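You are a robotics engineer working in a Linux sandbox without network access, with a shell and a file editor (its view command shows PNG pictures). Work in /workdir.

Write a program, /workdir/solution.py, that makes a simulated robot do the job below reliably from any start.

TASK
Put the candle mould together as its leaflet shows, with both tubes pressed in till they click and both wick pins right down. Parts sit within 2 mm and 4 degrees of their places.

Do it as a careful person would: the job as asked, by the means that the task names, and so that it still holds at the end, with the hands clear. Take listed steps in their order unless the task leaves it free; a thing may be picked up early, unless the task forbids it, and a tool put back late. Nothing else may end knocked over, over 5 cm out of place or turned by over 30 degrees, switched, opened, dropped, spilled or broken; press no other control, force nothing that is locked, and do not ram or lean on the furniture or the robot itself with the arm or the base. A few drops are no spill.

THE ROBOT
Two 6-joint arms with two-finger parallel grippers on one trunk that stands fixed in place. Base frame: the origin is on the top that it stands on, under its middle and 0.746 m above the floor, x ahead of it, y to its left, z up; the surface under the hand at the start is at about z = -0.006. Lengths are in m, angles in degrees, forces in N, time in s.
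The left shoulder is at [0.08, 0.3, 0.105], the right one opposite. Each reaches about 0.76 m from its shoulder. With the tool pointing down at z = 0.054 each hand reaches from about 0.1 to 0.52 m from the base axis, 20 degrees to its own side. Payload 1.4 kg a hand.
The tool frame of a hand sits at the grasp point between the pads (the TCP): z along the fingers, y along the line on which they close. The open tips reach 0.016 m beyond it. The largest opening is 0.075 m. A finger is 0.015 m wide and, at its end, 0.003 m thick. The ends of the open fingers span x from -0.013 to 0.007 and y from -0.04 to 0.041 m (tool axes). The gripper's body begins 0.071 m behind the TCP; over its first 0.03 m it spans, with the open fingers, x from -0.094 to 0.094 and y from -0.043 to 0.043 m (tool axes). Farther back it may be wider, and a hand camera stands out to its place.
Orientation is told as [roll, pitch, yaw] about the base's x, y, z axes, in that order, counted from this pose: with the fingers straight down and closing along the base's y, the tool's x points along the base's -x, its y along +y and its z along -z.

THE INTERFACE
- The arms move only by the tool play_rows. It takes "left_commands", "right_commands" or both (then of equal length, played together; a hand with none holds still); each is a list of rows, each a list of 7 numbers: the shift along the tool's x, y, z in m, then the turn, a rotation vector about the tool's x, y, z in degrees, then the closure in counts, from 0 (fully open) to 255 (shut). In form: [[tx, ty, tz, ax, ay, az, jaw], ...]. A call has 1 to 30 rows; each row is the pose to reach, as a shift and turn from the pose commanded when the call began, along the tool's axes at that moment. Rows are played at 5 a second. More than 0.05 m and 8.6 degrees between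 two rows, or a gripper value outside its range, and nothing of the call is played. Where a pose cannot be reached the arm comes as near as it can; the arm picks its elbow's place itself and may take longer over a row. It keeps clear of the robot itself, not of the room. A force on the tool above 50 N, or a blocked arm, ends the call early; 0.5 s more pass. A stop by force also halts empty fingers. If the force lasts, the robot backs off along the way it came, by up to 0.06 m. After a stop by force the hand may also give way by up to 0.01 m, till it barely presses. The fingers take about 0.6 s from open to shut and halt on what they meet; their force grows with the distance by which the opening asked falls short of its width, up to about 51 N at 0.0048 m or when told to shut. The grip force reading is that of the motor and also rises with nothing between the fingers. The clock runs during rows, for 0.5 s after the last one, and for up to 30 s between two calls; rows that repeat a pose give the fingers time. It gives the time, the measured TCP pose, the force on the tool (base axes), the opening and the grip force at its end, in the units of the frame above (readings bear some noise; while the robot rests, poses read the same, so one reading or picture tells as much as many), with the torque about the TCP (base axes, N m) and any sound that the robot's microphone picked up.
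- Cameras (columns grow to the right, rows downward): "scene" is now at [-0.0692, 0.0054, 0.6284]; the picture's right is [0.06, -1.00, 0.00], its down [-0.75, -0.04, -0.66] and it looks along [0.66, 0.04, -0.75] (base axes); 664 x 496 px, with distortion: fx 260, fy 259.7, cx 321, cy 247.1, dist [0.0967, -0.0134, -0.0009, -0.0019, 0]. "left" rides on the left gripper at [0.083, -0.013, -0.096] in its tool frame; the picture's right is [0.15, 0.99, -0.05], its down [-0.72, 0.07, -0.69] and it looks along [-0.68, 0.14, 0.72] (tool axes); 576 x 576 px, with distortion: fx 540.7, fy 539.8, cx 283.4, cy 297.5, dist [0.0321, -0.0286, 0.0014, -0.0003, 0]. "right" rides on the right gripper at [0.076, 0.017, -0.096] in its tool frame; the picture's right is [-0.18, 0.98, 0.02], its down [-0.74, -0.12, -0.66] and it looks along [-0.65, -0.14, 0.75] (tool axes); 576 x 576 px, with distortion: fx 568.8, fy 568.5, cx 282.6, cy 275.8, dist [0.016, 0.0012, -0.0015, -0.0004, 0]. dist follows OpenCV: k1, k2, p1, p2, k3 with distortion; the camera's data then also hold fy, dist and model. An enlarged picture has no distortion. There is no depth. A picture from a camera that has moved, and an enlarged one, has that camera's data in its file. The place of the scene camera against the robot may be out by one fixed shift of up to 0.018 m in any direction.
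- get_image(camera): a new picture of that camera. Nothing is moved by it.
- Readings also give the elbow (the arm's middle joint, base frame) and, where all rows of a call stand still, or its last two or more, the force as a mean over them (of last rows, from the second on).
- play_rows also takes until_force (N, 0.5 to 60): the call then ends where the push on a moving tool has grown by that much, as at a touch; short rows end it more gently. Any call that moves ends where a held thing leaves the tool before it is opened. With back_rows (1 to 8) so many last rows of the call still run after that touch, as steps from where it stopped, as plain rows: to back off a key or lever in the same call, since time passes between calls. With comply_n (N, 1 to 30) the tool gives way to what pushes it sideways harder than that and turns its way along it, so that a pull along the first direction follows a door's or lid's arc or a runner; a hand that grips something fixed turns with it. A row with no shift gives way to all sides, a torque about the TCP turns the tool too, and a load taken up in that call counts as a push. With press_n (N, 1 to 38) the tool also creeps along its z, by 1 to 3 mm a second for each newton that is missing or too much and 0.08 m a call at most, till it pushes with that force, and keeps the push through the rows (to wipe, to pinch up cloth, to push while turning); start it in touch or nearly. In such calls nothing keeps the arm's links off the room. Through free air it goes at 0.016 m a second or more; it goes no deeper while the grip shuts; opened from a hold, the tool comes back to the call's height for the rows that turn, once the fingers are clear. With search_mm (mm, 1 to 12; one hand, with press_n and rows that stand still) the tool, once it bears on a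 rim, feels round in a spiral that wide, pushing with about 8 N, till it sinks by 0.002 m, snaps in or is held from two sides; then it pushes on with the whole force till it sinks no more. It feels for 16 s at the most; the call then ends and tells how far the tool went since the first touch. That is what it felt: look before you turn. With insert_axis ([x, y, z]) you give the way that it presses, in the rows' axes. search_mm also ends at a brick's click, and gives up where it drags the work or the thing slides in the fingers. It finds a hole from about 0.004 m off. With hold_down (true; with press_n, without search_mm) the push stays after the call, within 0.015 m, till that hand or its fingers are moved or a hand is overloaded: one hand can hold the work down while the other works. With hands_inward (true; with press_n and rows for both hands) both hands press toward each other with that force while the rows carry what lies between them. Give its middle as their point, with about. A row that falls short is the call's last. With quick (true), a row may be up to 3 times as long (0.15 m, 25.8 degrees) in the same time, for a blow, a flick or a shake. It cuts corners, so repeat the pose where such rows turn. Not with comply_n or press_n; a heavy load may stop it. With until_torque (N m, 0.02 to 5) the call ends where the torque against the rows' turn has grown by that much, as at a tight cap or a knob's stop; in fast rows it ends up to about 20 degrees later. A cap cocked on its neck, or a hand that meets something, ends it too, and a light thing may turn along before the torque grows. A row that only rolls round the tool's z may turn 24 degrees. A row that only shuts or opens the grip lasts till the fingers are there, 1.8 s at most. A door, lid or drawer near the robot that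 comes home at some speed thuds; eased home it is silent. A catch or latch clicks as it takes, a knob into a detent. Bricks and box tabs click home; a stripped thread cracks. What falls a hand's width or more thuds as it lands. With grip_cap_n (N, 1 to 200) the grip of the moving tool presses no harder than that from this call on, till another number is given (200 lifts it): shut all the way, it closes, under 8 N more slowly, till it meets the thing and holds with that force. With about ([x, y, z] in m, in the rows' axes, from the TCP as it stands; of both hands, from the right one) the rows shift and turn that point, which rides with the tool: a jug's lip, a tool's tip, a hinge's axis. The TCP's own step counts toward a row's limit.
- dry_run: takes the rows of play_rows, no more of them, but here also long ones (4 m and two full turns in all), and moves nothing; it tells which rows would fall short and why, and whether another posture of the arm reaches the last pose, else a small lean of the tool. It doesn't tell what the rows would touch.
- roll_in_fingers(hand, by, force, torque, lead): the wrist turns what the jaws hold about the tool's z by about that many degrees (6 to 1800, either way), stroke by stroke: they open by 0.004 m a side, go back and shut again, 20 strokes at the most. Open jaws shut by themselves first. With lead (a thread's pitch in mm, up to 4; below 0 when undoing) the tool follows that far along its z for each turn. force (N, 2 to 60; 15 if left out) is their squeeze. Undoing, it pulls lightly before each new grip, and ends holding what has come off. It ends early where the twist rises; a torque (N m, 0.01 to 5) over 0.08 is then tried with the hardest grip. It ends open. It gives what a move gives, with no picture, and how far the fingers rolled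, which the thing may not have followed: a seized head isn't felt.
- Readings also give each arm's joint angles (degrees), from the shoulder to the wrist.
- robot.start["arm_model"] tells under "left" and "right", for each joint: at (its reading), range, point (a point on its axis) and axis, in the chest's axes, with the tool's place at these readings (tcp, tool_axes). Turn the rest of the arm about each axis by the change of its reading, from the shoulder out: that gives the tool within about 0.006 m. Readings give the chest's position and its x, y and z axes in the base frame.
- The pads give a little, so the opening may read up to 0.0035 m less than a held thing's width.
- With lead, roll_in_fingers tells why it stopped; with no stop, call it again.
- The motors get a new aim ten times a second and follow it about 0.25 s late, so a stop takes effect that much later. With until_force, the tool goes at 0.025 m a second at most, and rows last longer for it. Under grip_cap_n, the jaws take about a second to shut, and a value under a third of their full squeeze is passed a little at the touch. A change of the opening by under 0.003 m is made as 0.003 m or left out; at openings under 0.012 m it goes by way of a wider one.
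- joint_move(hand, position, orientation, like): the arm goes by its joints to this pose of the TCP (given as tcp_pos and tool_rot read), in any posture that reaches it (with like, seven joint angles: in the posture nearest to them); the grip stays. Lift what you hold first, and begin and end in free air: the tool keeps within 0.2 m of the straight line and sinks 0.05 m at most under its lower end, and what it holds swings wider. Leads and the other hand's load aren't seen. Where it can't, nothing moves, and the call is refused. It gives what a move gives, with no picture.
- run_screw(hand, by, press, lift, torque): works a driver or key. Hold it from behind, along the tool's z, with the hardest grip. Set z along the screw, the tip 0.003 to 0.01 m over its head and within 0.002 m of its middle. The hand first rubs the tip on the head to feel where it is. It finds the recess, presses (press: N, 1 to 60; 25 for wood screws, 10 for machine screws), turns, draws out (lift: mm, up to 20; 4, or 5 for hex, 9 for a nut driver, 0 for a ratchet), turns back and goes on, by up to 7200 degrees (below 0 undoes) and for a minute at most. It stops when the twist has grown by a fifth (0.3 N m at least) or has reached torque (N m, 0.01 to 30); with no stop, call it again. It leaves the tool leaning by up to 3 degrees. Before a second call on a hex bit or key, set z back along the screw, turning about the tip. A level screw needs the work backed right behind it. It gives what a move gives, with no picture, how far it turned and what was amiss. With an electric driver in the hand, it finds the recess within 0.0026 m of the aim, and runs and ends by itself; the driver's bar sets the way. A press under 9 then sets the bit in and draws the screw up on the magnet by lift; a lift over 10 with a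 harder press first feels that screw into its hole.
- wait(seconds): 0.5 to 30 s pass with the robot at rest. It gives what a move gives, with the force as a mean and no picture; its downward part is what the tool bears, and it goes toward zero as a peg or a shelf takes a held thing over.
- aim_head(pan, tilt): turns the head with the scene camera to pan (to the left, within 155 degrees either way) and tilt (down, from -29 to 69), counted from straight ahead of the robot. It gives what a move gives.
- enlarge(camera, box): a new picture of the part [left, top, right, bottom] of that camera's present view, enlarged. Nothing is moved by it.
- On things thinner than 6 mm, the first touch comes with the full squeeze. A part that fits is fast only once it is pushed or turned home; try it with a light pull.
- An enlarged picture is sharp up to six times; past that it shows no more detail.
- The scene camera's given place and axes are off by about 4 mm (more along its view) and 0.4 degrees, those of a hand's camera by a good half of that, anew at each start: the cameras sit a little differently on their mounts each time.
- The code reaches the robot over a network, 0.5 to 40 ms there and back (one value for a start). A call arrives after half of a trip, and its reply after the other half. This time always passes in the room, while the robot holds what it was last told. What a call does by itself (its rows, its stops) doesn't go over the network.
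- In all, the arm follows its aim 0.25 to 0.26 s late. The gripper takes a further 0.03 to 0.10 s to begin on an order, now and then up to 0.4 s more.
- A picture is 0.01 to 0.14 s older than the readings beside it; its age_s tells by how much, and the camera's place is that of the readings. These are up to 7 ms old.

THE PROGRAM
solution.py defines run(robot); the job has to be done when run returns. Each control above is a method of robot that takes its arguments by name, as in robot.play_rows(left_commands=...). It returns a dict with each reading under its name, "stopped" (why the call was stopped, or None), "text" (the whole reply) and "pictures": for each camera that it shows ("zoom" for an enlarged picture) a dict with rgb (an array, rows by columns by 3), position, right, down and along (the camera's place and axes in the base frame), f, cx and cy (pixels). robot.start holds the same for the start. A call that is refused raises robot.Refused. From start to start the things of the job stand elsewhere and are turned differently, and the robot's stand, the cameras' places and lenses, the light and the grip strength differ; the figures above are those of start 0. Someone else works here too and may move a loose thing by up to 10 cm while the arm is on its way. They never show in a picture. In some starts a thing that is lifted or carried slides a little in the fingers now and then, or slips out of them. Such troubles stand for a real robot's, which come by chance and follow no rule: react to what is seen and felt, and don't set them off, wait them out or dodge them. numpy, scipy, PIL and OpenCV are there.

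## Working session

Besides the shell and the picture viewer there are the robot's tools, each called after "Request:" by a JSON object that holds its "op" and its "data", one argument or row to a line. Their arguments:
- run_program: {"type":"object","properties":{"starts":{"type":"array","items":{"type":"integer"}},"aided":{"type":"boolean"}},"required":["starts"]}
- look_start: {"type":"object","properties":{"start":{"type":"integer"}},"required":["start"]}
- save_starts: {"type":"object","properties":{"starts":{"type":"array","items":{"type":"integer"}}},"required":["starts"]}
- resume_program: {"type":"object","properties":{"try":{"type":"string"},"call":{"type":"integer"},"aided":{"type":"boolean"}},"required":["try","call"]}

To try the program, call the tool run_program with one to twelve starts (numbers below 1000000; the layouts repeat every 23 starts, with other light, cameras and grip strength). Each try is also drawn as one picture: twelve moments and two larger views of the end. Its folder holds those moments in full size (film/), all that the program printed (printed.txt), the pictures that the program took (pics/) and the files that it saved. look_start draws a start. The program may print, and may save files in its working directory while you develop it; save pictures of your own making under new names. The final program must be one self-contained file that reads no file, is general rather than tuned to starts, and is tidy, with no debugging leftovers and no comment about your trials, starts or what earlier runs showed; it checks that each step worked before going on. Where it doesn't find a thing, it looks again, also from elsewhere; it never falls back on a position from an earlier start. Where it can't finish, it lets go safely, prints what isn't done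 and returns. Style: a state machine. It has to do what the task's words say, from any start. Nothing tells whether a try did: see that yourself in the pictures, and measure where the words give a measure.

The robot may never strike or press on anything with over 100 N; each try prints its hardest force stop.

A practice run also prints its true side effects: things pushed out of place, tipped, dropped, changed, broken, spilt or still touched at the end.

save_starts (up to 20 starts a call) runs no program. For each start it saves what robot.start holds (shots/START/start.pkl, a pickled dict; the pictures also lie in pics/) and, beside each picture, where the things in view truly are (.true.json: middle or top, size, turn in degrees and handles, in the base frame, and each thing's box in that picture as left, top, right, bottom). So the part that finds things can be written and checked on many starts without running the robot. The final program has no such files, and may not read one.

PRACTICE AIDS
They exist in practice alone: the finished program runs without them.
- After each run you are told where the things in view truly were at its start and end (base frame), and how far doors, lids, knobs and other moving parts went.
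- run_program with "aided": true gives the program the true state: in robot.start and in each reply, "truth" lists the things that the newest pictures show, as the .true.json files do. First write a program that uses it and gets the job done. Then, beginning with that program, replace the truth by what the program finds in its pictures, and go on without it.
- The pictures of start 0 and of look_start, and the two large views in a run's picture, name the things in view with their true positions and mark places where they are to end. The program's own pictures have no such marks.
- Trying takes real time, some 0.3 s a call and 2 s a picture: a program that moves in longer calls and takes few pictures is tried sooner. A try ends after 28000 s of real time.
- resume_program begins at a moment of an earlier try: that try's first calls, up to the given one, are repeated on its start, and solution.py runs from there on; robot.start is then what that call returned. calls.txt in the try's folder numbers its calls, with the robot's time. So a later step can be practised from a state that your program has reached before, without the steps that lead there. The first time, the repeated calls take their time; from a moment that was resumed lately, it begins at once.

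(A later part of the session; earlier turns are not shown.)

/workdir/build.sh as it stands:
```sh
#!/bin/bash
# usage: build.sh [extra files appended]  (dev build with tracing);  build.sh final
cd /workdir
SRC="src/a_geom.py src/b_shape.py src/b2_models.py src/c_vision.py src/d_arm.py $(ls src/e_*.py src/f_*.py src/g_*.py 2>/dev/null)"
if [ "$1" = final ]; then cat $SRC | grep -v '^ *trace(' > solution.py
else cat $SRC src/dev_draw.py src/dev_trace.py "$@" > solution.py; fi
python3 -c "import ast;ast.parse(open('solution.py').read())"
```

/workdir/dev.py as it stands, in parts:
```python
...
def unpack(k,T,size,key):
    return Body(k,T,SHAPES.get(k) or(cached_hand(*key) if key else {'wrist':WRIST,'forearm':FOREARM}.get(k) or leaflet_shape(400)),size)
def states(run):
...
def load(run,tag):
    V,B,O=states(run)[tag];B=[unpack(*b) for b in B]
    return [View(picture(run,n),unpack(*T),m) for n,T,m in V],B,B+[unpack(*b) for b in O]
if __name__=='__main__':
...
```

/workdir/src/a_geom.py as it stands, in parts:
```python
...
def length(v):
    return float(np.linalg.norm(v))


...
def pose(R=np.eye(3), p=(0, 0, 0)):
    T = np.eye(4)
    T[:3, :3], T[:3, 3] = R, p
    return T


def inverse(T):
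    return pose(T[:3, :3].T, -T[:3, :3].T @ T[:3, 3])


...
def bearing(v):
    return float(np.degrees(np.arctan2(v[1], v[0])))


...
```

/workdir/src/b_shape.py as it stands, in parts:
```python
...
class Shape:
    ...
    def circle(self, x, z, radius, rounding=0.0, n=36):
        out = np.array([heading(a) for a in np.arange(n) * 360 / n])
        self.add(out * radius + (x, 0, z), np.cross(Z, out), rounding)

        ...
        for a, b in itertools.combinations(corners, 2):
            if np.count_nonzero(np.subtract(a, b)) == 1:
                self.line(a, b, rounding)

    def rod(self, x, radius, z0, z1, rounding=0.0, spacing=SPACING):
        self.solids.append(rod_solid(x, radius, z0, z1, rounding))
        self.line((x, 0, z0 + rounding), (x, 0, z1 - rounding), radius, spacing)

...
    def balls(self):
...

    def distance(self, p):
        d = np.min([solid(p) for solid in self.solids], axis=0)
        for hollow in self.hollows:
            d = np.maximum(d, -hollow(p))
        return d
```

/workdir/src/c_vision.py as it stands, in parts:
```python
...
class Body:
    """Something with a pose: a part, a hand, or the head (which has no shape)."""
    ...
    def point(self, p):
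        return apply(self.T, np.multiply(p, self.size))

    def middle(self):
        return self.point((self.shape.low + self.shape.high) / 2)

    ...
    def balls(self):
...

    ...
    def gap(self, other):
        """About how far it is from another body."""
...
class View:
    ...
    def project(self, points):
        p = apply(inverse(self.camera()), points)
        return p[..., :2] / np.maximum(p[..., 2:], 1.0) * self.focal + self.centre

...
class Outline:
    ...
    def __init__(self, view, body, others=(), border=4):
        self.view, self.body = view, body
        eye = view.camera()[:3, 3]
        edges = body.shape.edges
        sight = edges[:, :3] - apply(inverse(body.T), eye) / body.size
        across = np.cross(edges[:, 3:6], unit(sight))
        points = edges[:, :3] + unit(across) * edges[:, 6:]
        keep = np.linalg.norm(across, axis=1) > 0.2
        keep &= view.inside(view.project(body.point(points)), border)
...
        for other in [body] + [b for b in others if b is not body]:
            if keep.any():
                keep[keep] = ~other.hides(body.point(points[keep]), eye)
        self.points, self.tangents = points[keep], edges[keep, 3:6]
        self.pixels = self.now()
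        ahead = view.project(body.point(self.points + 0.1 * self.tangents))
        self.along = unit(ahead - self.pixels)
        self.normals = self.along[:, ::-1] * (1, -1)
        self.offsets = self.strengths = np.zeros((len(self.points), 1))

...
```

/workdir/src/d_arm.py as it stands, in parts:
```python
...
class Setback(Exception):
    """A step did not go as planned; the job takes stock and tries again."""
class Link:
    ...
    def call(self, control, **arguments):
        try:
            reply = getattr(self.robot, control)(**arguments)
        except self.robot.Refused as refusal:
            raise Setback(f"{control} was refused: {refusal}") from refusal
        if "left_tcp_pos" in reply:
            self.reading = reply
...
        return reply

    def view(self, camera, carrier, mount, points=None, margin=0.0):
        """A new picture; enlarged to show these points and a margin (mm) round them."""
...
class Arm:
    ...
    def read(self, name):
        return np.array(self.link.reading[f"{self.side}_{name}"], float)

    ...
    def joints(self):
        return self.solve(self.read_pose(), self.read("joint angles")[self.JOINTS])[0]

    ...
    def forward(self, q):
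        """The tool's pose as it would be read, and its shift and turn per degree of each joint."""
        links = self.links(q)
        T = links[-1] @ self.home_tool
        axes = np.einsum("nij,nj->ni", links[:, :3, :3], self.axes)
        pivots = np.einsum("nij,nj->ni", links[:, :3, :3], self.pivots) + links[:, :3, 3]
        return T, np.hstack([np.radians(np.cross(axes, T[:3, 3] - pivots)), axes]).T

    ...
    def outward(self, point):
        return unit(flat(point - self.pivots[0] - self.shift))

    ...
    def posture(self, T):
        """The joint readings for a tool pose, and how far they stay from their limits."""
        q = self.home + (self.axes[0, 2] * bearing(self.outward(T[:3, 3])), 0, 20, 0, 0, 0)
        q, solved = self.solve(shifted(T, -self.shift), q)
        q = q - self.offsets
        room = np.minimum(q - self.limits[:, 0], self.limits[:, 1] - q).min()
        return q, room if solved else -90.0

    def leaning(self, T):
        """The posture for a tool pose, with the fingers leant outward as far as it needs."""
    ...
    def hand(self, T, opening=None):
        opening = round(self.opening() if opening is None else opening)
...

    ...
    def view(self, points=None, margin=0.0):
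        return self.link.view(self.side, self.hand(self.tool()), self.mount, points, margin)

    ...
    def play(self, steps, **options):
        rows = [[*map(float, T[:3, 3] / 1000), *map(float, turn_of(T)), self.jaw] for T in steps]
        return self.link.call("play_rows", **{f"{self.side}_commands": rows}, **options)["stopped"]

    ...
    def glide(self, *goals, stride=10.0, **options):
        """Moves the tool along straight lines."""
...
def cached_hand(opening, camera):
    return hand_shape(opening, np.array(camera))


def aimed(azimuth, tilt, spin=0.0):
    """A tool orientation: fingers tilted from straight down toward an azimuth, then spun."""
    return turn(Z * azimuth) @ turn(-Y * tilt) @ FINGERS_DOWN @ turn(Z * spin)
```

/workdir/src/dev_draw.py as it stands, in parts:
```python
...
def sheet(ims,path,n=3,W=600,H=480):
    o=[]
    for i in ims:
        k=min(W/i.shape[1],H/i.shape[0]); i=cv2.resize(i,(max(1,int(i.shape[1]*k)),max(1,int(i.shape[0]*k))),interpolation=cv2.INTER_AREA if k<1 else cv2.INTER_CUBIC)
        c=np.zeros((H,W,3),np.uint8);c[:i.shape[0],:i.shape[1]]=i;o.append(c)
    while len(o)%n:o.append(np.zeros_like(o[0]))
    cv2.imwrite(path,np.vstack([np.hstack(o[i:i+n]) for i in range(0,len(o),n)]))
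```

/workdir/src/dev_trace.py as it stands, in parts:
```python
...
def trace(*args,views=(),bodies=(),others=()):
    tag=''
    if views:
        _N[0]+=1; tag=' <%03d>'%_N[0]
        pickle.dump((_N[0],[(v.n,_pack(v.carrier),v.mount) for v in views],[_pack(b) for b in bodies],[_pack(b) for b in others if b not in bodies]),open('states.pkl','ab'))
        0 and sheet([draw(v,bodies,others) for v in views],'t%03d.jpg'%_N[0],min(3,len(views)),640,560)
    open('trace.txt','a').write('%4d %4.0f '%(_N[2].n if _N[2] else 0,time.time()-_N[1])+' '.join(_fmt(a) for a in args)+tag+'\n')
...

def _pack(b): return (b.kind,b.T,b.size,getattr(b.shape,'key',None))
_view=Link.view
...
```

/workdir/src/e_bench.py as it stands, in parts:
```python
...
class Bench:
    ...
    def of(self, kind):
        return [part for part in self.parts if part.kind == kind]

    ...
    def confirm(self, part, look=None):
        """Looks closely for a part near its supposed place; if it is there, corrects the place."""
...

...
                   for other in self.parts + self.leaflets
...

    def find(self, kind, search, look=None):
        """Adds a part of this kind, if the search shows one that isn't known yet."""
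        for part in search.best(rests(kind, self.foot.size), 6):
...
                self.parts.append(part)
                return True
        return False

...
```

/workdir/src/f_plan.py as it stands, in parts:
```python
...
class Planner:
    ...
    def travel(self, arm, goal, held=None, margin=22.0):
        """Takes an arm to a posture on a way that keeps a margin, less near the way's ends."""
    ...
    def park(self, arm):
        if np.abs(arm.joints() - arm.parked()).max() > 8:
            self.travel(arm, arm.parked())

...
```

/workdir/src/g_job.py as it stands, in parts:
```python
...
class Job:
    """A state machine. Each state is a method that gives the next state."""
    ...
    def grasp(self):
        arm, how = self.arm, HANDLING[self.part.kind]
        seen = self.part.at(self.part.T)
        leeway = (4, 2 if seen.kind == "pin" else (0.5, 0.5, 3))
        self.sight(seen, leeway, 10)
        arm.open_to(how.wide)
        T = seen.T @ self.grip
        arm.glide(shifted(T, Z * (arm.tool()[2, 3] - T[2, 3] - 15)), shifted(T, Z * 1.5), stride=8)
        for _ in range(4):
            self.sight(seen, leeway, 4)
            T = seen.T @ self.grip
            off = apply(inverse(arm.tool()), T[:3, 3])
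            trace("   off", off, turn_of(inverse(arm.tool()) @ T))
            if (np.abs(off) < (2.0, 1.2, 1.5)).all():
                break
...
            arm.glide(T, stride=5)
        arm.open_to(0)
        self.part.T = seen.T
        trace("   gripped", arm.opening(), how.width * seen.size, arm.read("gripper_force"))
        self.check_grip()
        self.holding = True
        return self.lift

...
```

View /workdir/v/a.jpg

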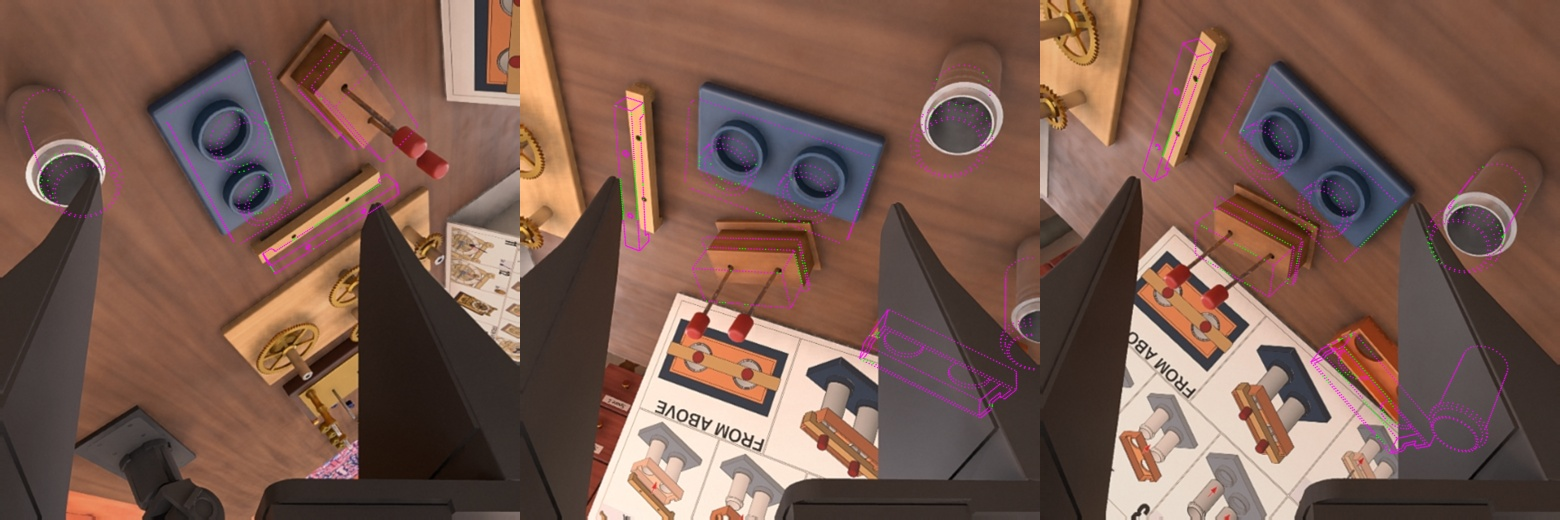

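```bash
cd /workdir && cat > ed.py <<'EOF'
def sub(f,a,b,n=1):
    s=open('src/'+f).read()
    assert s.count(a)>=1,('missing',f,a)
    assert n==0 or s.count(a)==n,('count',s.count(a),f,a)
    open('src/'+f,'w').write(s.replace(a,b))
def between(f,a,b,new):
    s=open('src/'+f).read();i=s.index(a);j=s.index(b,i+1) if b else len(s)
    open('src/'+f,'w').write(s[:i]+new+s[j:])
EOF
python3 - <<'EOF'
from ed import *
sub('c_vision.py','''        for other in [body] + [b for b in others if b is not body]:
''','''        others = [view.carrier if b.kind == view.carrier.kind else b for b in others]
        for other in [body] + [b for b in others if b is not body]:
''')
sub('d_arm.py','''        return Body("hand", T, cached_hand(opening, tuple(self.mount[:3, 3].round())))''','''        return Body(f"{self.side} hand", T, cached_hand(opening, tuple(self.mount[:3, 3].round())))''')
sub('d_arm.py','''            self.clicks += "click" in reply["text"]''','''            self.clicks += any(sound in str(reply.get("heard")) for sound in ("click", "snap"))''')
sub('c_vision.py','''        edges = self.shape.edges[::3]
        return self.point(edges[:, :3]), np.abs(edges[:, 6]) * self.size''','''        centres, radii = self.shape.balls
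        return self.point(centres), radii * self.size''')
sub('b_shape.py','''    def distance(self, p):
        d = np.min''','''    @functools.cached_property
    def balls(self):
        """Centres and radii of balls that fill out its edges."""
        centres, radii = self.edges[::3, :3], np.abs(self.edges[::3, 6])
        return centres, np.clip(-self.distance(centres), 0, radii)

    def distance(self, p):
        d = np.min''')
sub('e_bench.py','''            if any(part.gap(other) < -1 or length(part.middle() - other.middle()) < 12
                   for other in self.parts + self.leaflets):
                continue
            if self.confirm(part, look):''','''            if self.vacant(part) and self.confirm(part, look) and self.vacant(part):''')
sub('e_bench.py','''    def find(self''','''    def vacant(self, part):
        """Whether nothing known takes up the part's place; only pins may stand in their block."""
        return all(part.gap(other) > -1 and length(part.middle() - other.middle()) > 8
                   for other in self.parts + self.leaflets
                   if {part.kind, other.kind} != {"pin", "block"})

    def find(self''')
sub('g_job.py','''            arm.glide(T, stride=5)
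''','''            if length(off) > 9:
                raise Setback(f"the {arm.side} hand doesn't get to the {seen.kind}")
            arm.glide(T, stride=5)
''')
sub('dev_trace.py','(v.n,v.carrier.T,v.mount)','(v.n,_pack(v.carrier),v.mount)')
sub('dev_trace.py',"getattr(b.shape,'key',None)","getattr(b.shape,'key',None)")
s=open('dev.py').read()
s=s.replace("cached_hand(*key) if k=='hand'","cached_hand(*key) if key").replace("Body('cam',T),m)","unpack(*T),m)")
open('dev.py','w').write(s)
EOF
./build.sh
```

```text
(no output)
```

Request:
{"op": "run_program", "data": {
  "starts": [0]
}}

```text
start 0: the program ran to its end; ended at 509 s after 407 calls; force stops 0; side effects: none; picture: runs/012_start0/film.png
truly, at the start (base frame, m): candle mould foot middle [0.3, 0.073, 0.007], turned -85.0 degrees; copper pouring pan middle [0.413, 0.263, 0.005], turned -92.0 degrees; wooden wick bridge middle [0.364, -0.043, 0.003], turned 6.0 degrees; wick pin middle [0.387, 0.099, 0.056], turned -62.0 degrees; wick pin middle [0.409, 0.062, 0.056], turned -62.0 degrees; tin mould tube middle [0.295, 0.278, 0.032], turned -72.0 degrees; tin mould tube middle [0.196, 0.169, 0.032], turned -89.0 degrees; small wheel middle [0.397, -0.266, 0.034], turned -83.0 degrees; blue steel anchor middle [0.488, -0.253, 0.031], turned -83.0 degrees; peg board middle [0.378, -0.217, 0.01], turned -83.0 degrees; minute wheel middle [0.385, -0.166, 0.034], turned -83.0 degrees; great wheel middle [0.287, -0.228, 0.034], turned -83.0 degrees; clock back plate middle [0.384, -0.431, 0.058], turned -83.0 degrees; escape wheel middle [0.477, -0.157, 0.034], turned -83.0 degrees; candle mould leaflet middle [0.575, 0.206, 0.117], turned -79.0 degrees; wick pin block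 middle [0.399, 0.081, 0.013], turned 28.0 degrees
truly, at the end (base frame, m): candle mould foot middle [0.3, 0.073, 0.007], turned -85.0 degrees; copper pouring pan middle [0.299, 0.072, 0.088], turned -84.0 degrees; wooden wick bridge middle [0.299, 0.071, 0.094], turned -84.0 degrees; wick pin middle [0.297, 0.102, 0.069], turned -130.0 degrees; wick pin middle [0.304, 0.039, 0.07], turned -117.0 degrees; tin mould tube middle [0.303, 0.041, 0.046], turned -110.0 degrees; tin mould tube middle [0.297, 0.105, 0.046], turned -22.0 degrees; clock back plate middle [0.384, -0.431, 0.058], turned -83.0 degrees; great wheel middle [0.287, -0.228, 0.034], turned -83.0 degrees; small wheel middle [0.397, -0.266, 0.034], turned -83.0 degrees; peg board middle [0.378, -0.217, 0.01], turned -83.0 degrees; clock dial middle [0.48, -0.603, 0.0], turned -70.0 degrees; minute wheel middle [0.385, -0.166, 0.034], turned -83.0 degrees; blue steel anchor middle [0.488, -0.253, 0.031], turned -83.0 degrees; escape wheel middle [0.477, -0.157, 0.034], turned -83.0 degrees; candle mould leaflet middle [0.575, 0.206, 0.117], turned -79.0 degrees
```

```bash
cd /workdir && T=runs/012_start0/trace.txt; head -60 $T | grep -E 'tour|confirm pin|bundle|calibrated'; sed -n '/chosen bridge/,$p' $T | grep -vE 'confirm|==' | cut -c1-130 | head -90
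```

```text
  14   17 confirm pin 0.28 [470.09 379.95   5.46] <007>
  15   18 confirm pin 0.82 [391.37 102.61   5.39] <008>
  16   19 confirm pin 0.28 [469.79 379.77   5.48] <009>
  17   19 confirm pin 0.86 [415.69  60.4    5.49] <010>
  19   23 tour 0.80 1465 [ 1.15  0.03 13.34 -0.16 -2.06 -0.65]
  21   27 tour 0.82 1586 [-2.16 -2.47  9.32  0.39 -2.69 -0.72]
  23   30 tour 0.82 1780 [-2.91 -3.05 11.43  0.15 -2.7  -0.02]
  25   33 tour 0.77 1601 [-7.34 -6.   10.12 -0.75 -2.1  -0.3 ]
  27   36 tour 0.79 1921 [-7.57 -9.51  8.5  -0.28 -2.3  -0.82]
  31   43 tour 0.73 1785 [-10.82   8.32  14.32   3.56  -0.98   0.57]
  33   47 tour 0.74 1240 [-4.37 10.63  8.58  3.71 -1.75  0.04]
  35   50 tour 0.77 1743 [-15.83  12.41   6.13   3.54   0.15   0.01]
  37   54 tour 0.83 1755 [-11.77   9.05  17.84   3.31  -2.09   0.43]
  39   57 tour 0.77 1721 [-22.81  14.77   5.38   2.71   0.74  -0.02]
  49   66 bundle 0.71 [-0.    0.   -1.43 -0.21 -0.21  0.  ] <011>
  49   66 calibrated 0.94 [[[ 0.14  0.11  0.34 -2.16  1.56 -1.17] [-11.9   -4.24   5.11]] [[-0.73  0.5  -0.18 -3.91 -0.97 -0.84] [-21.72  -3.12   4.55]]] rms [0.58 0.76 1.56 0.28 0.24 0.14]
 194  253 chosen bridge left 4.62 8.00 [0 0 96.50] 6
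 195  253 travel left 3 0.00 [111.84 13.30] [45.18 48.5  51.03 77.15 94.66 52.17]
 198  258 sight 0.88 [-2.49 -0.46  0.01] [ 0.84  0.7  -0.46] <062>
 201  260 sight 0.85 [ 0.24 -0.29 -0.99] [-0.66 -0.46  0.01] <063>
 201  260    off [ 1.03 -0.14  3.77] [ 0.67 -0.22  0.14]
 203  261 sight 0.87 [0.48 0.36 0.04] [-0.32 -0.06 -0.02] <064>
 203  261    off [ 0.02  0.51 -1.27] [ 0.68 -0.34 -0.07]
 204  263    gripped 14.80 15.00 51.3
 206  265 sight 0.84 [ 0.27 -4.77 -0.09] [-0.04 -0.09  0.02] <065>
 206  266 travel right 1 0.00 [132.50 26.50] [  22.05   -7.51   87.71   80.17   62.65 -107.04]
 208  275 travel left 3 0.00 [16.42 12.83] [ 44.22  15.9   84.58  75.04  83.22 -39.02]
 212  287 track bridge 0.81 [0.87 0.79 0.76] [226 174 204] mould [0.82 0.78 0.79] <066>
 216  292 track bridge 0.79 [0.84 0.78 0.75] [226 175 208] mould [0.81 0.8  0.78] <067>
 216  292    misfit [ 0.46  0.3  14.81] [0.27 0.4  0.24] [ 1.5 -0.5  0.4] 14.80
 220  300 track bridge 0.81 [0.8  0.78 0.85] [210 175 189] mould [0.79 0.74 0.74] <068>
 220  300    misfit [0.7  0.27 0.74] [-0.    0.01  0.04] [ 1.  -1.8  2.4] 14.80
 225  308 track bridge 0.85 [0.91 0.75 0.87] [287 243 303] mould [0.8  0.77 0.77] <069>
 225  308    misfit [0.69 0.3  0.49] [ 0.21  0.05 -0.02] [-0.7  0.9  0. ] 26.60
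 225  308 travel right 1 0.00 [40.83 181.90] [-39.28 -19.58  95.73  77.43  90.96   0.83]
 227  312 travel left 1 0.00 [10.94 111.20] [-40.15 -19.19  95.23  75.66  88.44   1.16]
 232  322 chosen pin left 5.19 26.00 [-34.00 0 14.50] 246
 233  324 travel left 1 0.00 [109.62 29.60] [32.84 19.04 77.03 58.16 88.67  4.41]
 235  327 sight 0.81 [ 0.23  1.69 -1.14] [ 0.31 -0.37  0.09] <074>
 238  330 sight 0.85 [-1.49 -0.04 -0.36] [0.09 0.32 0.02] <075>
 238  330    off [ 3.61 -0.37  1.46] [-0.11  0.36  0.11]
 240  331 sight 0.86 [-1.    0.7   0.37] [0.18 0.46 0.18] <076>
 240  331    off [-2.06 -0.85 -4.42] [-0.04  0.25 -0.08]
 242  332 sight 0.84 [-0.77  0.19 -0.08] [0.28 0.61 0.1 ] <077>
 242  332    off [-1.94 -0.04 -0.53] [ 0.07  0.6  -0.37]
 243  333    gripped 13.00 13.69 50.8
 245  336 sight 0.84 [ 0.68 -0.15  0.36] [-0.15 -0.8  -0.12] <078>
 245  337 travel right 1 0.00 [183.37 54.96] [ 46.51 -16.23  85.03  78.97  87.1  -64.5 ]
 246  342 travel left 3 0.00 [22.50 13.09] [ 41.55  12.6   68.15  81.42  71.02 -39.16]
 250  348 track pin 0.71 [0.78 0.66] [114 149] mould [0.85 0.59 0.83] <079>
 254  352 track pin 0.77 [0.71 0.81 0.77] [114 132 149] mould [0.85 0.68 0.84] <080>
 254  352    misfit [-4.7   2.09 97.28] [ 0.39  0.75 -0.  ] [ 0.6 -0.6  1. ] 13.00
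 258  356 track pin 0.74 [0.74 0.79 0.69] [114 132 149] mould [0.85 0.67 0.83] <081>
 258  356    misfit [-1.32 -0.62 96.16] [-0.06  0.16  0.  ] [ 1.5  0.1 -0.3] 13.00
 262  359 track pin 0.73 [0.75 0.78 0.67] [114 132 150] mould [0.85 0.68 0.83] <082>
 262  359    misfit [-1.31 -0.61 96.17] [-0.05  0.17 -0.  ] [ 1.1 -0.4 -0.3] 13.00
 266  363 track pin 0.74 [0.75 0.73] [115 168] mould [0.85 0.66 0.83] <083>
 266  363    misfit [-1.16 -0.58 96.6 ] [-0.05  0.11  0.  ] [-0.6  0.4 -0.3] 13.00
 270  366 track pin 0.73 [0.71 0.77 0.71] [115 133 168] mould [0.85 0.67 0.83] <084>
 270  366    misfit [-1.01 -0.61 96.59] [-0.07  0.08  0.  ] [-0.2  0.2  0.3] 13.00
 274  370 track pin 0.75 [0.76 0.75] [115 167] mould [0.85 0.68 0.83] <085>
 274  370    misfit [ 0.1   0.13 97.09] [ 0.05 -0.18 -0.  ] [ 0.   0.2 -0.3] 13.00
 278  376 track pin 0.73 [0.71 0.76 0.71] [110 135 164] mould [0.85 0.71 0.83] <086>
 278  376    misfit [ 0.93 -0.76 90.55] [-0.3  -0.47  0.  ] [ 0.2 -0.1  2.2] 13.00
 282  388 track pin 0.73 [0.67 0.81 0.7 ] [89 132 144] mould [0.83 0.69 0.81] <087>
 282  388    misfit [ 0.37 -0.44 77.01] [-1.52 -1.48 -0.  ] [-1.1 -0.3  7.5] 13.00
 286  410 track pin 0.73 [0.53 0.74 0.79] [32 80 86] mould [0.85 0.73 0.81] <088>
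 286  410    misfit [ 0.17 -0.22 37.1 ] [-0.03 -0.08 -0.  ] [-0.2  1.   8.3] 13.00
 290  426 track pin 0.62 [0.   0.63 0.62] [0 42 46] mould [0.84 0.76 0.79] <089>
 290  426    misfit [ 0.06 -1.02 10.41] [-0.45  0.1  -0.  ] [-0.8  0.8  8.2] 13.00
 294  440 track pin 0.60 [0.   0.6  0.65] [2 32 36] mould [0.84 0.78 0.78] <090>
 294  440    misfit [ 0.06 -2.24  4.4 ] [-1.15  0.08  0.  ] [-1.9  2.   9.7] 13.00
 299  451 track pin 0.78 [0.   0.79 0.81] [2 74 72] mould [0.84 0.74 0.8 ] <091>
 299  451    misfit [-0.48 -2.97  4.43] [-1.55  0.34  0.  ] [-1.1  0.  -0.2] 28.10
 299  451 travel right 1 0.00 [70.71 165.77] [-39.28 -19.58  95.73  77.43  90.96   0.83]
 300  454 travel left 3 1.07 [6.53 111.20] [-40.15 -19.19  95.23  75.66  88.44   1.16]
 304  461 chosen pin left 5.13 32.00 [34.00 0 14.50] 61
 305  462 travel left 3 0.00 [108.81 28.56] [33.45 10.4  88.46 55.29 99.   16.51]
 307  465 sight 0.81 [ 0.48  3.76 -0.83] [ 1.1  -0.55  0.11] <095>
 310  468 sight 0.84 [-2.   -1.18 -0.01] [-0.02  0.36 -0.01] <096>
 310  468    off [ 2.12 -2.    2.83] [0.02 0.42 0.16]
 312  469 sight 0.83 [-0.5   0.37  0.09] [0.01 0.13 0.03] <097>
 312  469    off [-0.28 -1.    0.57] [ 0.02  0.36 -0.06]
 313  470    gripped 13.00 13.69 50.7
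 315  473 sight 0.79 [ 0.93  0.34 -0.04] [-0.1  -0.35  0.05] <098>
 315  474 travel right 1 0.00 [215.67 46.62] [ 49.78  -2.33  71.02  79.2   85.99 -96.04]
 317  481 travel left 3 0.00 [17.63 13.09] [ 30.37  -0.5   83.62  78.17  62.97 -48.79]
 321  490 track pin 0.71 [0.71 0.67 0.74] [115 143 180] mould [0.83 0.71 0.81] <099>
 325  495 track pin 0.74 [0.71 0.72 0.77] [115 142 179] mould [0.83 0.76 0.82] <100>
 325  495    misfit [-0.55 -2.61 97.7 ] [-0.69  0.12  0.  ] [ 0.3 -0.7  0.8] 12.60
 329  499 track pin 0.75 [0.69 0.72 0.81] [115 144 178] mould [0.83 0.76 0.82] <101>
 329  499    misfit [ 0.75 -0.12 96.41] [-0.11 -0.12 -0.  ] [-0.1  0.7 -0.2] 12.60
 333  503 track pin 0.76 [0.68 0.74 0.83] [114 135 160] mould [0.82 0.76 0.82] <102>
 333  503    misfit [ 0.15  2.36 94.59] [0.6  0.36 0.  ] [-1.3  1.1 -1.8] 12.60
 337  507 track pin 0.75 [0.69 0.72 0.81] [114 125 179] mould [0.83 0.77 0.82] <103>
 337  507    misfit [ 1.21  1.78 94.82] [0.48 0.27 0.  ] [ 0.6  0.5 -0.5] 12.60
 341  511 track pin 0.74 [0.68 0.68 0.82] [114 126 177] mould [0.83 0.76 0.82] <104>
 341  511    misfit [ 1.73  0.69 97.  ] [ 0.03 -0.19 -0.  ] [ 0.8 -0.2  1.9] 12.60
 345  515 track pin 0.75 [0.73 0.71 0.79] [114 126 177] mould [0.83 0.75 0.82] <105>
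 345  515    misfit [ 0.4  -0.51 96.57] [-0.14 -0.22 -0.  ] [ 1.6 -0.1  0.6] 12.60
 349  520 track pin 0.73 [0.64 0.73 0.8 ] [113 126 176] mould [0.83 0.76 0.83] <106>
 349  520    misfit [-1.57  1.32 96.78] [0.27 0.17 0.  ] [0.7 0.5 0.7] 12.60
 353  524 track pin 0.76 [0.71 0.72 0.82] [114 127 177] mould [0.83 0.76 0.83] <107>
 353  524    misfit [-1.5   0.57 96.98] [ 0.   0.1 -0. ] [-1.  -0.1 -0.3] 12.60
 357  528 track pin 0.75 [0.69 0.71 0.81] [114 126 179] mould [0.83 0.77 0.82] <108>
 357  528    misfit [ 2.17 -2.18 97.08] [-0.24 -0.33 -0.  ] [-0.3  1.4 -1.6] 12.60
```

```bash
cd /workdir && T=runs/012_start0/trace.txt; sed -n '/<108>/,$p' $T | grep -E 'misfit|!!' | cut -c1-130; tail -9 $T | grep track; python3 dev.py 012_start0 85 91
```

```text
 357  528    misfit [ 2.17 -2.18 97.08] [-0.24 -0.33 -0.  ] [-0.3  1.4 -1.6] 12.60
 361  532    misfit [ 0.68 -0.64 96.67] [ 0.14 -0.19  0.  ] [-0.7 -0.7 -0.3] 12.60
 365  536    misfit [ 0.79 -0.71 96.66] [ 0.13 -0.37 -0.  ] [ 1.  -1.9  0.7] 12.60
 369  540    misfit [-2.17 -1.29 96.98] [ 0.01  0.15 -0.  ] [-1.2  1.1 -1.7] 12.60
 373  544    misfit [-0.56  0.67 96.68] [-0.29  0.2   0.  ] [-0.3 -1.  -0.8] 12.60
 377  549    misfit [-0.51  0.3  96.77] [-0.6   0.15  0.  ] [-1.1  1.2 -1.4] 12.60
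 381  557    misfit [ 1.04  0.24 89.67] [0.1  0.14 0.  ] [0.9 1.1 2.8] 12.60
 385  573    misfit [ 0.09 -0.12 69.67] [-0.31 -0.37  0.  ] [ 0.5 -0.3  5.1] 12.60
 389  591    misfit [-0.18  0.19 30.89] [-0.01  0.21  0.  ] [0.1 0.  4.7] 12.60
 393  605    misfit [-0.08  0.   12.81] [-0.    0.08 -0.  ] [-1.1  0.4  5.4] 12.60
 397  618    misfit [ 1.6  -3.41  3.72] [-1.96 -0.98 -0.  ] [-0.6  1.3  7. ] 12.60
 402  628    misfit [ 1.81 -4.3   3.43] [-2.06 -1.24 -0.  ] [-0.2 -0.9 -0.5] 27.70
 402  628 track pin 0.75 [0.53 0.74 0.82] [22 72 74] mould [0.71 0.64 0.67] <119>
```

View /workdir/v/a.jpg

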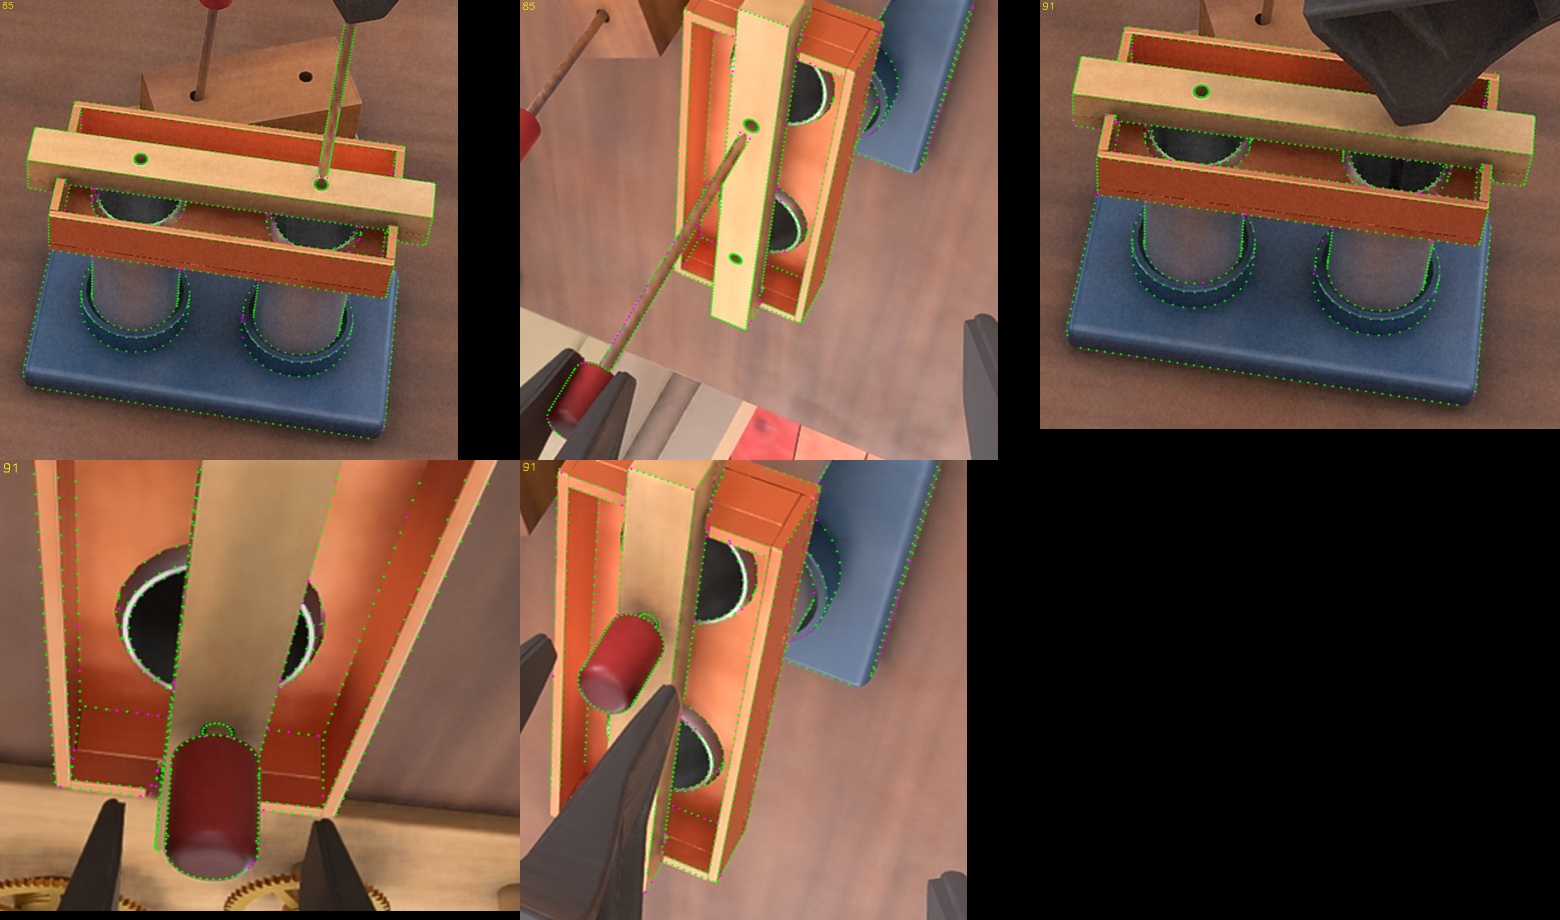

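```bash
cd /workdir && cat > calls.py <<'EOF'
import sys,re,glob
f=sorted(glob.glob(f'runs/*{sys.argv[1]}'))[-1];side=sys.argv[2];a,b=int(sys.argv[3]),int(sys.argv[4])
for blk in re.split(r'^#(?=\d+ )',open(f+'/texts.txt').read(),flags=re.M)[1:]:
    L=blk.split('\n');n=int(L[0].split()[0])
    if a<=n<=b and ('play' in L[0] or 'wait' in L[0] or len(sys.argv)>5):
        print(L[0][:45],*[l.split(': ')[1] for l in L if re.match(side+'_(tcp_pos|tool_rot|ft_force|width)',l)],*[l for l in L[1:] if l and not re.match('left|right|chest|head|t:|taken|[0-9.]+ times',l)])
EOF
python3 calls.py 011_start0 left 68 78 all | cut -c1-200; cat > t1.py <<'EOF'
exec(open('dev.py').read().split('if __name__')[0])
ims=[]
for t in(79,85,99,104):
    V,B,O=load('012_start0',t);v=V[-1];p=v.project(B[-1].point((0,0,2))).round().astype(int)
    im=cv2.resize(v.rgb[p[1]-25:p[1]+25,p[0]-25:p[0]+25,::-1],None,fx=7,fy=7,interpolation=cv2.INTER_CUBIC)
    for z in(-2,0,2,4,6):cv2.circle(im,tuple(((v.project(B[-1].point((0,0,z)))-p+25.5)*7).astype(int)),2,(0,255,0) if z else(255,0,0),-1)
    ims.append(im)
sheet(ims,'v/a.jpg',4,350,350)
EOF
python3 t1.py
```

```text
68 play_rows {} [0.2966, 0.1064, 0.0781] [-1.3, 2.0, -23.7] [1.0, 0.8, 0.5] 0.0371
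69 enlarge {'camera': 'scene', 'box': [283, 2
70 enlarge {'camera': 'left', 'box': [0, 0, 5
71 enlarge {'camera': 'right', 'box': [68, 0,
72 play_rows {'press_n': 28, 'insert_axis': [ [0.2955, 0.1066, 0.0715] [-1.7, -0.5, -23.6] [1.5, 0.8, 26.2] 0.0371 heard: snap
73 enlarge {'camera': 'scene', 'box': [283, 2
74 enlarge {'camera': 'left', 'box': [0, 0, 5
75 enlarge {'camera': 'right', 'box': [68, 0,
76 play_rows {} [0.3091, 0.1032, 0.0559] [-0.3, -3.1, -23.3] [-2.0, 2.6, 13.0] 0.0562
77 play_rows {} [0.2971, 0.1061, 0.0739] [-1.2, 2.2, -23.2] [-2.7, 0.9, -0.6] 0.0562
78 enlarge {'camera': 'scene', 'box': [283, 2
```

View /workdir/v/a.jpg

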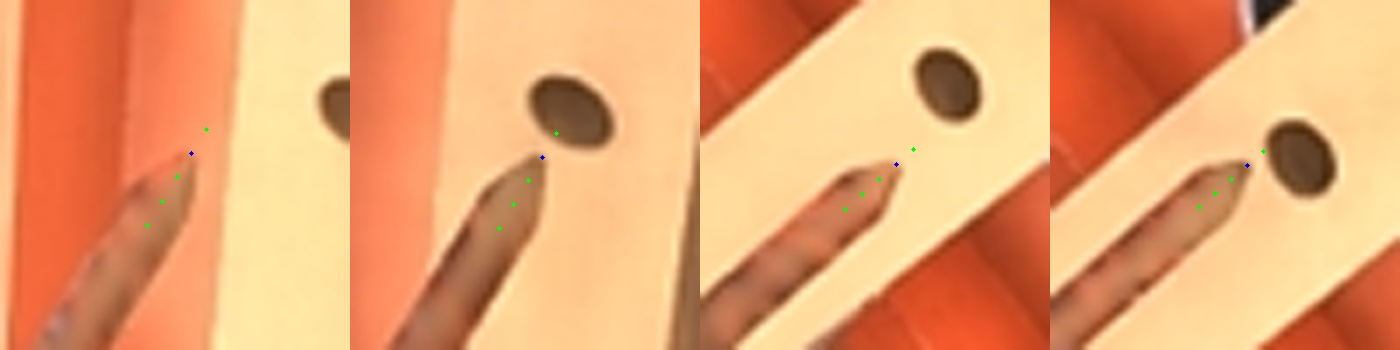

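```bash
cd /workdir && cat > x_in.py <<'EOF'
def tau(a):
    J=a.forward(a.joints())[1];return np.degrees(J[:3]).T@a.read('ft_force')/1000+J[3:].T@a.read('torque')
def playq(a,d,n=4):
    q=a.joints();H=inverse(a.forward(q)[0]);a.play([H@a.forward(q+d*(i+1)/n)[0] for i in range(n)])
def relax(a):
    K=np.array([80,80,80,15,15,15.])
    for i in range(5):
        q,t=a.joints(),tau(a);d=np.degrees(t/K)*.5;playq(a,d);a.link.call('wait',seconds=.5)
        trace('relax',t,d,a.joints()-q,'K',(t-tau(a))/np.radians(d-a.joints()+q),a.read('ft_force'))
    for j in range(6):
        for s in(1,-1):
            q,t=a.joints(),tau(a);d=np.eye(6)[j]*s*(1 if j<3 else 3);playq(a,d)
            trace('probe',j,(a.joints()-q)[j],'K',((t-tau(a))/np.radians(d-a.joints()+q))[j])
def run(robot):
    j=Job(robot);s=j.prepare
    while s!=j.choose:s=s()
    a=j.arms[0];t=min(j.bench.of('tube'),key=lambda t:-t.T[0,3])
    R=aimed(bearing(a.outward(t.T[:3,3])),-22);T=pose(R,t.point((0,0,81))+Z*140-R@a.mount[:3,3]);q,room=a.posture(T);trace('room',room)
    j.planner.travel(a,a.leaning(T),margin=10);v=a.view(t.point([(0,0,81)]),22);cv2.imwrite('inside.png',(255*(v.rgb[...,::-1]/255)**.5).astype(np.uint8))
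    j.planner.park(a)
    while s!=j.release:s=s()
    relax(j.arm)
EOF
./build.sh x_in.py
```

```text
(no output)
```

Request:
{"op": "run_program", "data": {
  "starts": [0]
}}

```text
start 0: the program ran to its end; ended at 149 s after 102 calls; force stops 0; side effects: mould tube is still touched; picture: runs/013_start0/film.png
truly, at the start (base frame, m): candle mould foot middle [0.3, 0.073, 0.007], turned -85.0 degrees; copper pouring pan middle [0.413, 0.263, 0.005], turned -92.0 degrees; wooden wick bridge middle [0.364, -0.043, 0.003], turned 6.0 degrees; wick pin middle [0.387, 0.099, 0.056], turned -62.0 degrees; wick pin middle [0.409, 0.062, 0.056], turned -62.0 degrees; tin mould tube middle [0.295, 0.278, 0.032], turned -72.0 degrees; tin mould tube middle [0.196, 0.169, 0.032], turned -89.0 degrees; small wheel middle [0.397, -0.266, 0.034], turned -83.0 degrees; blue steel anchor middle [0.488, -0.253, 0.031], turned -83.0 degrees; peg board middle [0.378, -0.217, 0.01], turned -83.0 degrees; minute wheel middle [0.385, -0.166, 0.034], turned -83.0 degrees; great wheel middle [0.287, -0.228, 0.034], turned -83.0 degrees; clock back plate middle [0.384, -0.431, 0.058], turned -83.0 degrees; escape wheel middle [0.477, -0.157, 0.034], turned -83.0 degrees; candle mould leaflet middle [0.575, 0.206, 0.117], turned -79.0 degrees; wick pin block middle [0.399, 0.081, 0.013], turned 28.0 degrees
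truly, at the end (base frame, m): candle mould foot middle [0.3, 0.073, 0.007], turned -85.0 degrees; copper pouring pan middle [0.413, 0.263, 0.005], turned -92.0 degrees; wooden wick bridge middle [0.364, -0.043, 0.003], turned 6.0 degrees; wick pin middle [0.387, 0.099, 0.056], turned -62.0 degrees; wick pin middle [0.409, 0.062, 0.056], turned -62.0 degrees; tin mould tube middle [0.303, 0.041, 0.046], turned -110.0 degrees; tin mould tube middle [0.196, 0.169, 0.032], turned -89.0 degrees; wick pin block middle [0.399, 0.081, 0.013], turned 28.0 degrees; minute wheel middle [0.385, -0.166, 0.034], turned -83.0 degrees; escape wheel middle [0.477, -0.157, 0.034], turned -83.0 degrees; peg board middle [0.378, -0.217, 0.01], turned -83.0 degrees; candle mould leaflet middle [0.575, 0.206, 0.117], turned -79.0 degrees; small wheel middle [0.397, -0.266, 0.034], turned -83.0 degrees; blue steel anchor middle [0.488, -0.253, 0.031], turned -83.0 degrees
```

```bash
cd /workdir && grep -E 'room|relax|probe|pressed' runs/013_start0/trace.txt
```

```text
  49   70 room -6.22
  77  114 pressed [-0.99 -0.11 -5.36] 1
  82  120 relax [-0.26 -8.3  -5.42  0.94 -0.14  0.06] [-0.09 -2.97 -1.94  1.8  -0.27  0.12] [-0.02 -0.76  0.69 -0.85 -0.09  0.08] K [-63.75  93.03  50.04   9.58  44.3   43.42] [ 0.9  0.3 14.4]
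  84  122 relax [-0.35 -4.71 -3.13  0.5   0.    0.03] [-0.13 -1.69 -1.12  0.95  0.    0.06] [-0.17 -0.25  0.23 -0.19 -0.08 -0.07] K [-621.86   78.85   52.7    13.11  111.97  -16.37] [ 0.1 -0.6  8.4]
  86  124 relax [ 0.08 -2.74 -1.88  0.24 -0.15  0.07] [ 0.03 -0.98 -0.67  0.45 -0.29  0.13] [ 0.08 -0.09  0.03 -0.04  0.02  0.08] K [168.49  91.61  76.5   16.56   9.31  69.72] [-0.1 -0.7  4.1]
  88  127 relax [ 0.23 -1.32 -0.94  0.1  -0.1   0.  ] [ 0.08 -0.47 -0.34  0.18 -0.2   0.  ] [ 0.02 -0.02 -0.02  0.02 -0.1   0.02] K [308.95  46.59  78.81 -60.05  63.95  76.57] [-0.1  0.4  3.1]
  90  129 relax [-0.1  -0.95 -0.51  0.26  0.01  0.02] [-0.04 -0.34 -0.18  0.5   0.01  0.05] [-0.04  0.   -0.    0.   -0.   -0.04] K [1204.31  100.54  101.86   14.1    99.31   -0.43] [0.3 0.4 1.3]
  91  130 probe 0 0.18 K 44.17
  92  131 probe 0 -0.23 K 51.01
  93  133 probe 1 0.01 K 46.52
  94  134 probe 1 -0.02 K -6.90
  95  135 probe 2 0.60 K 164.83
  96  136 probe 2 -0.09 K 97.53
  97  138 probe 3 0.32 K 8.68
  98  139 probe 3 -0.08 K 11.16
  99  141 probe 4 0.41 K 10.37
 100  142 probe 4 -0.31 K 8.60
 101  143 probe 5 1.48 K 6.64
 102  145 probe 5 -0.44 K 6.18
```

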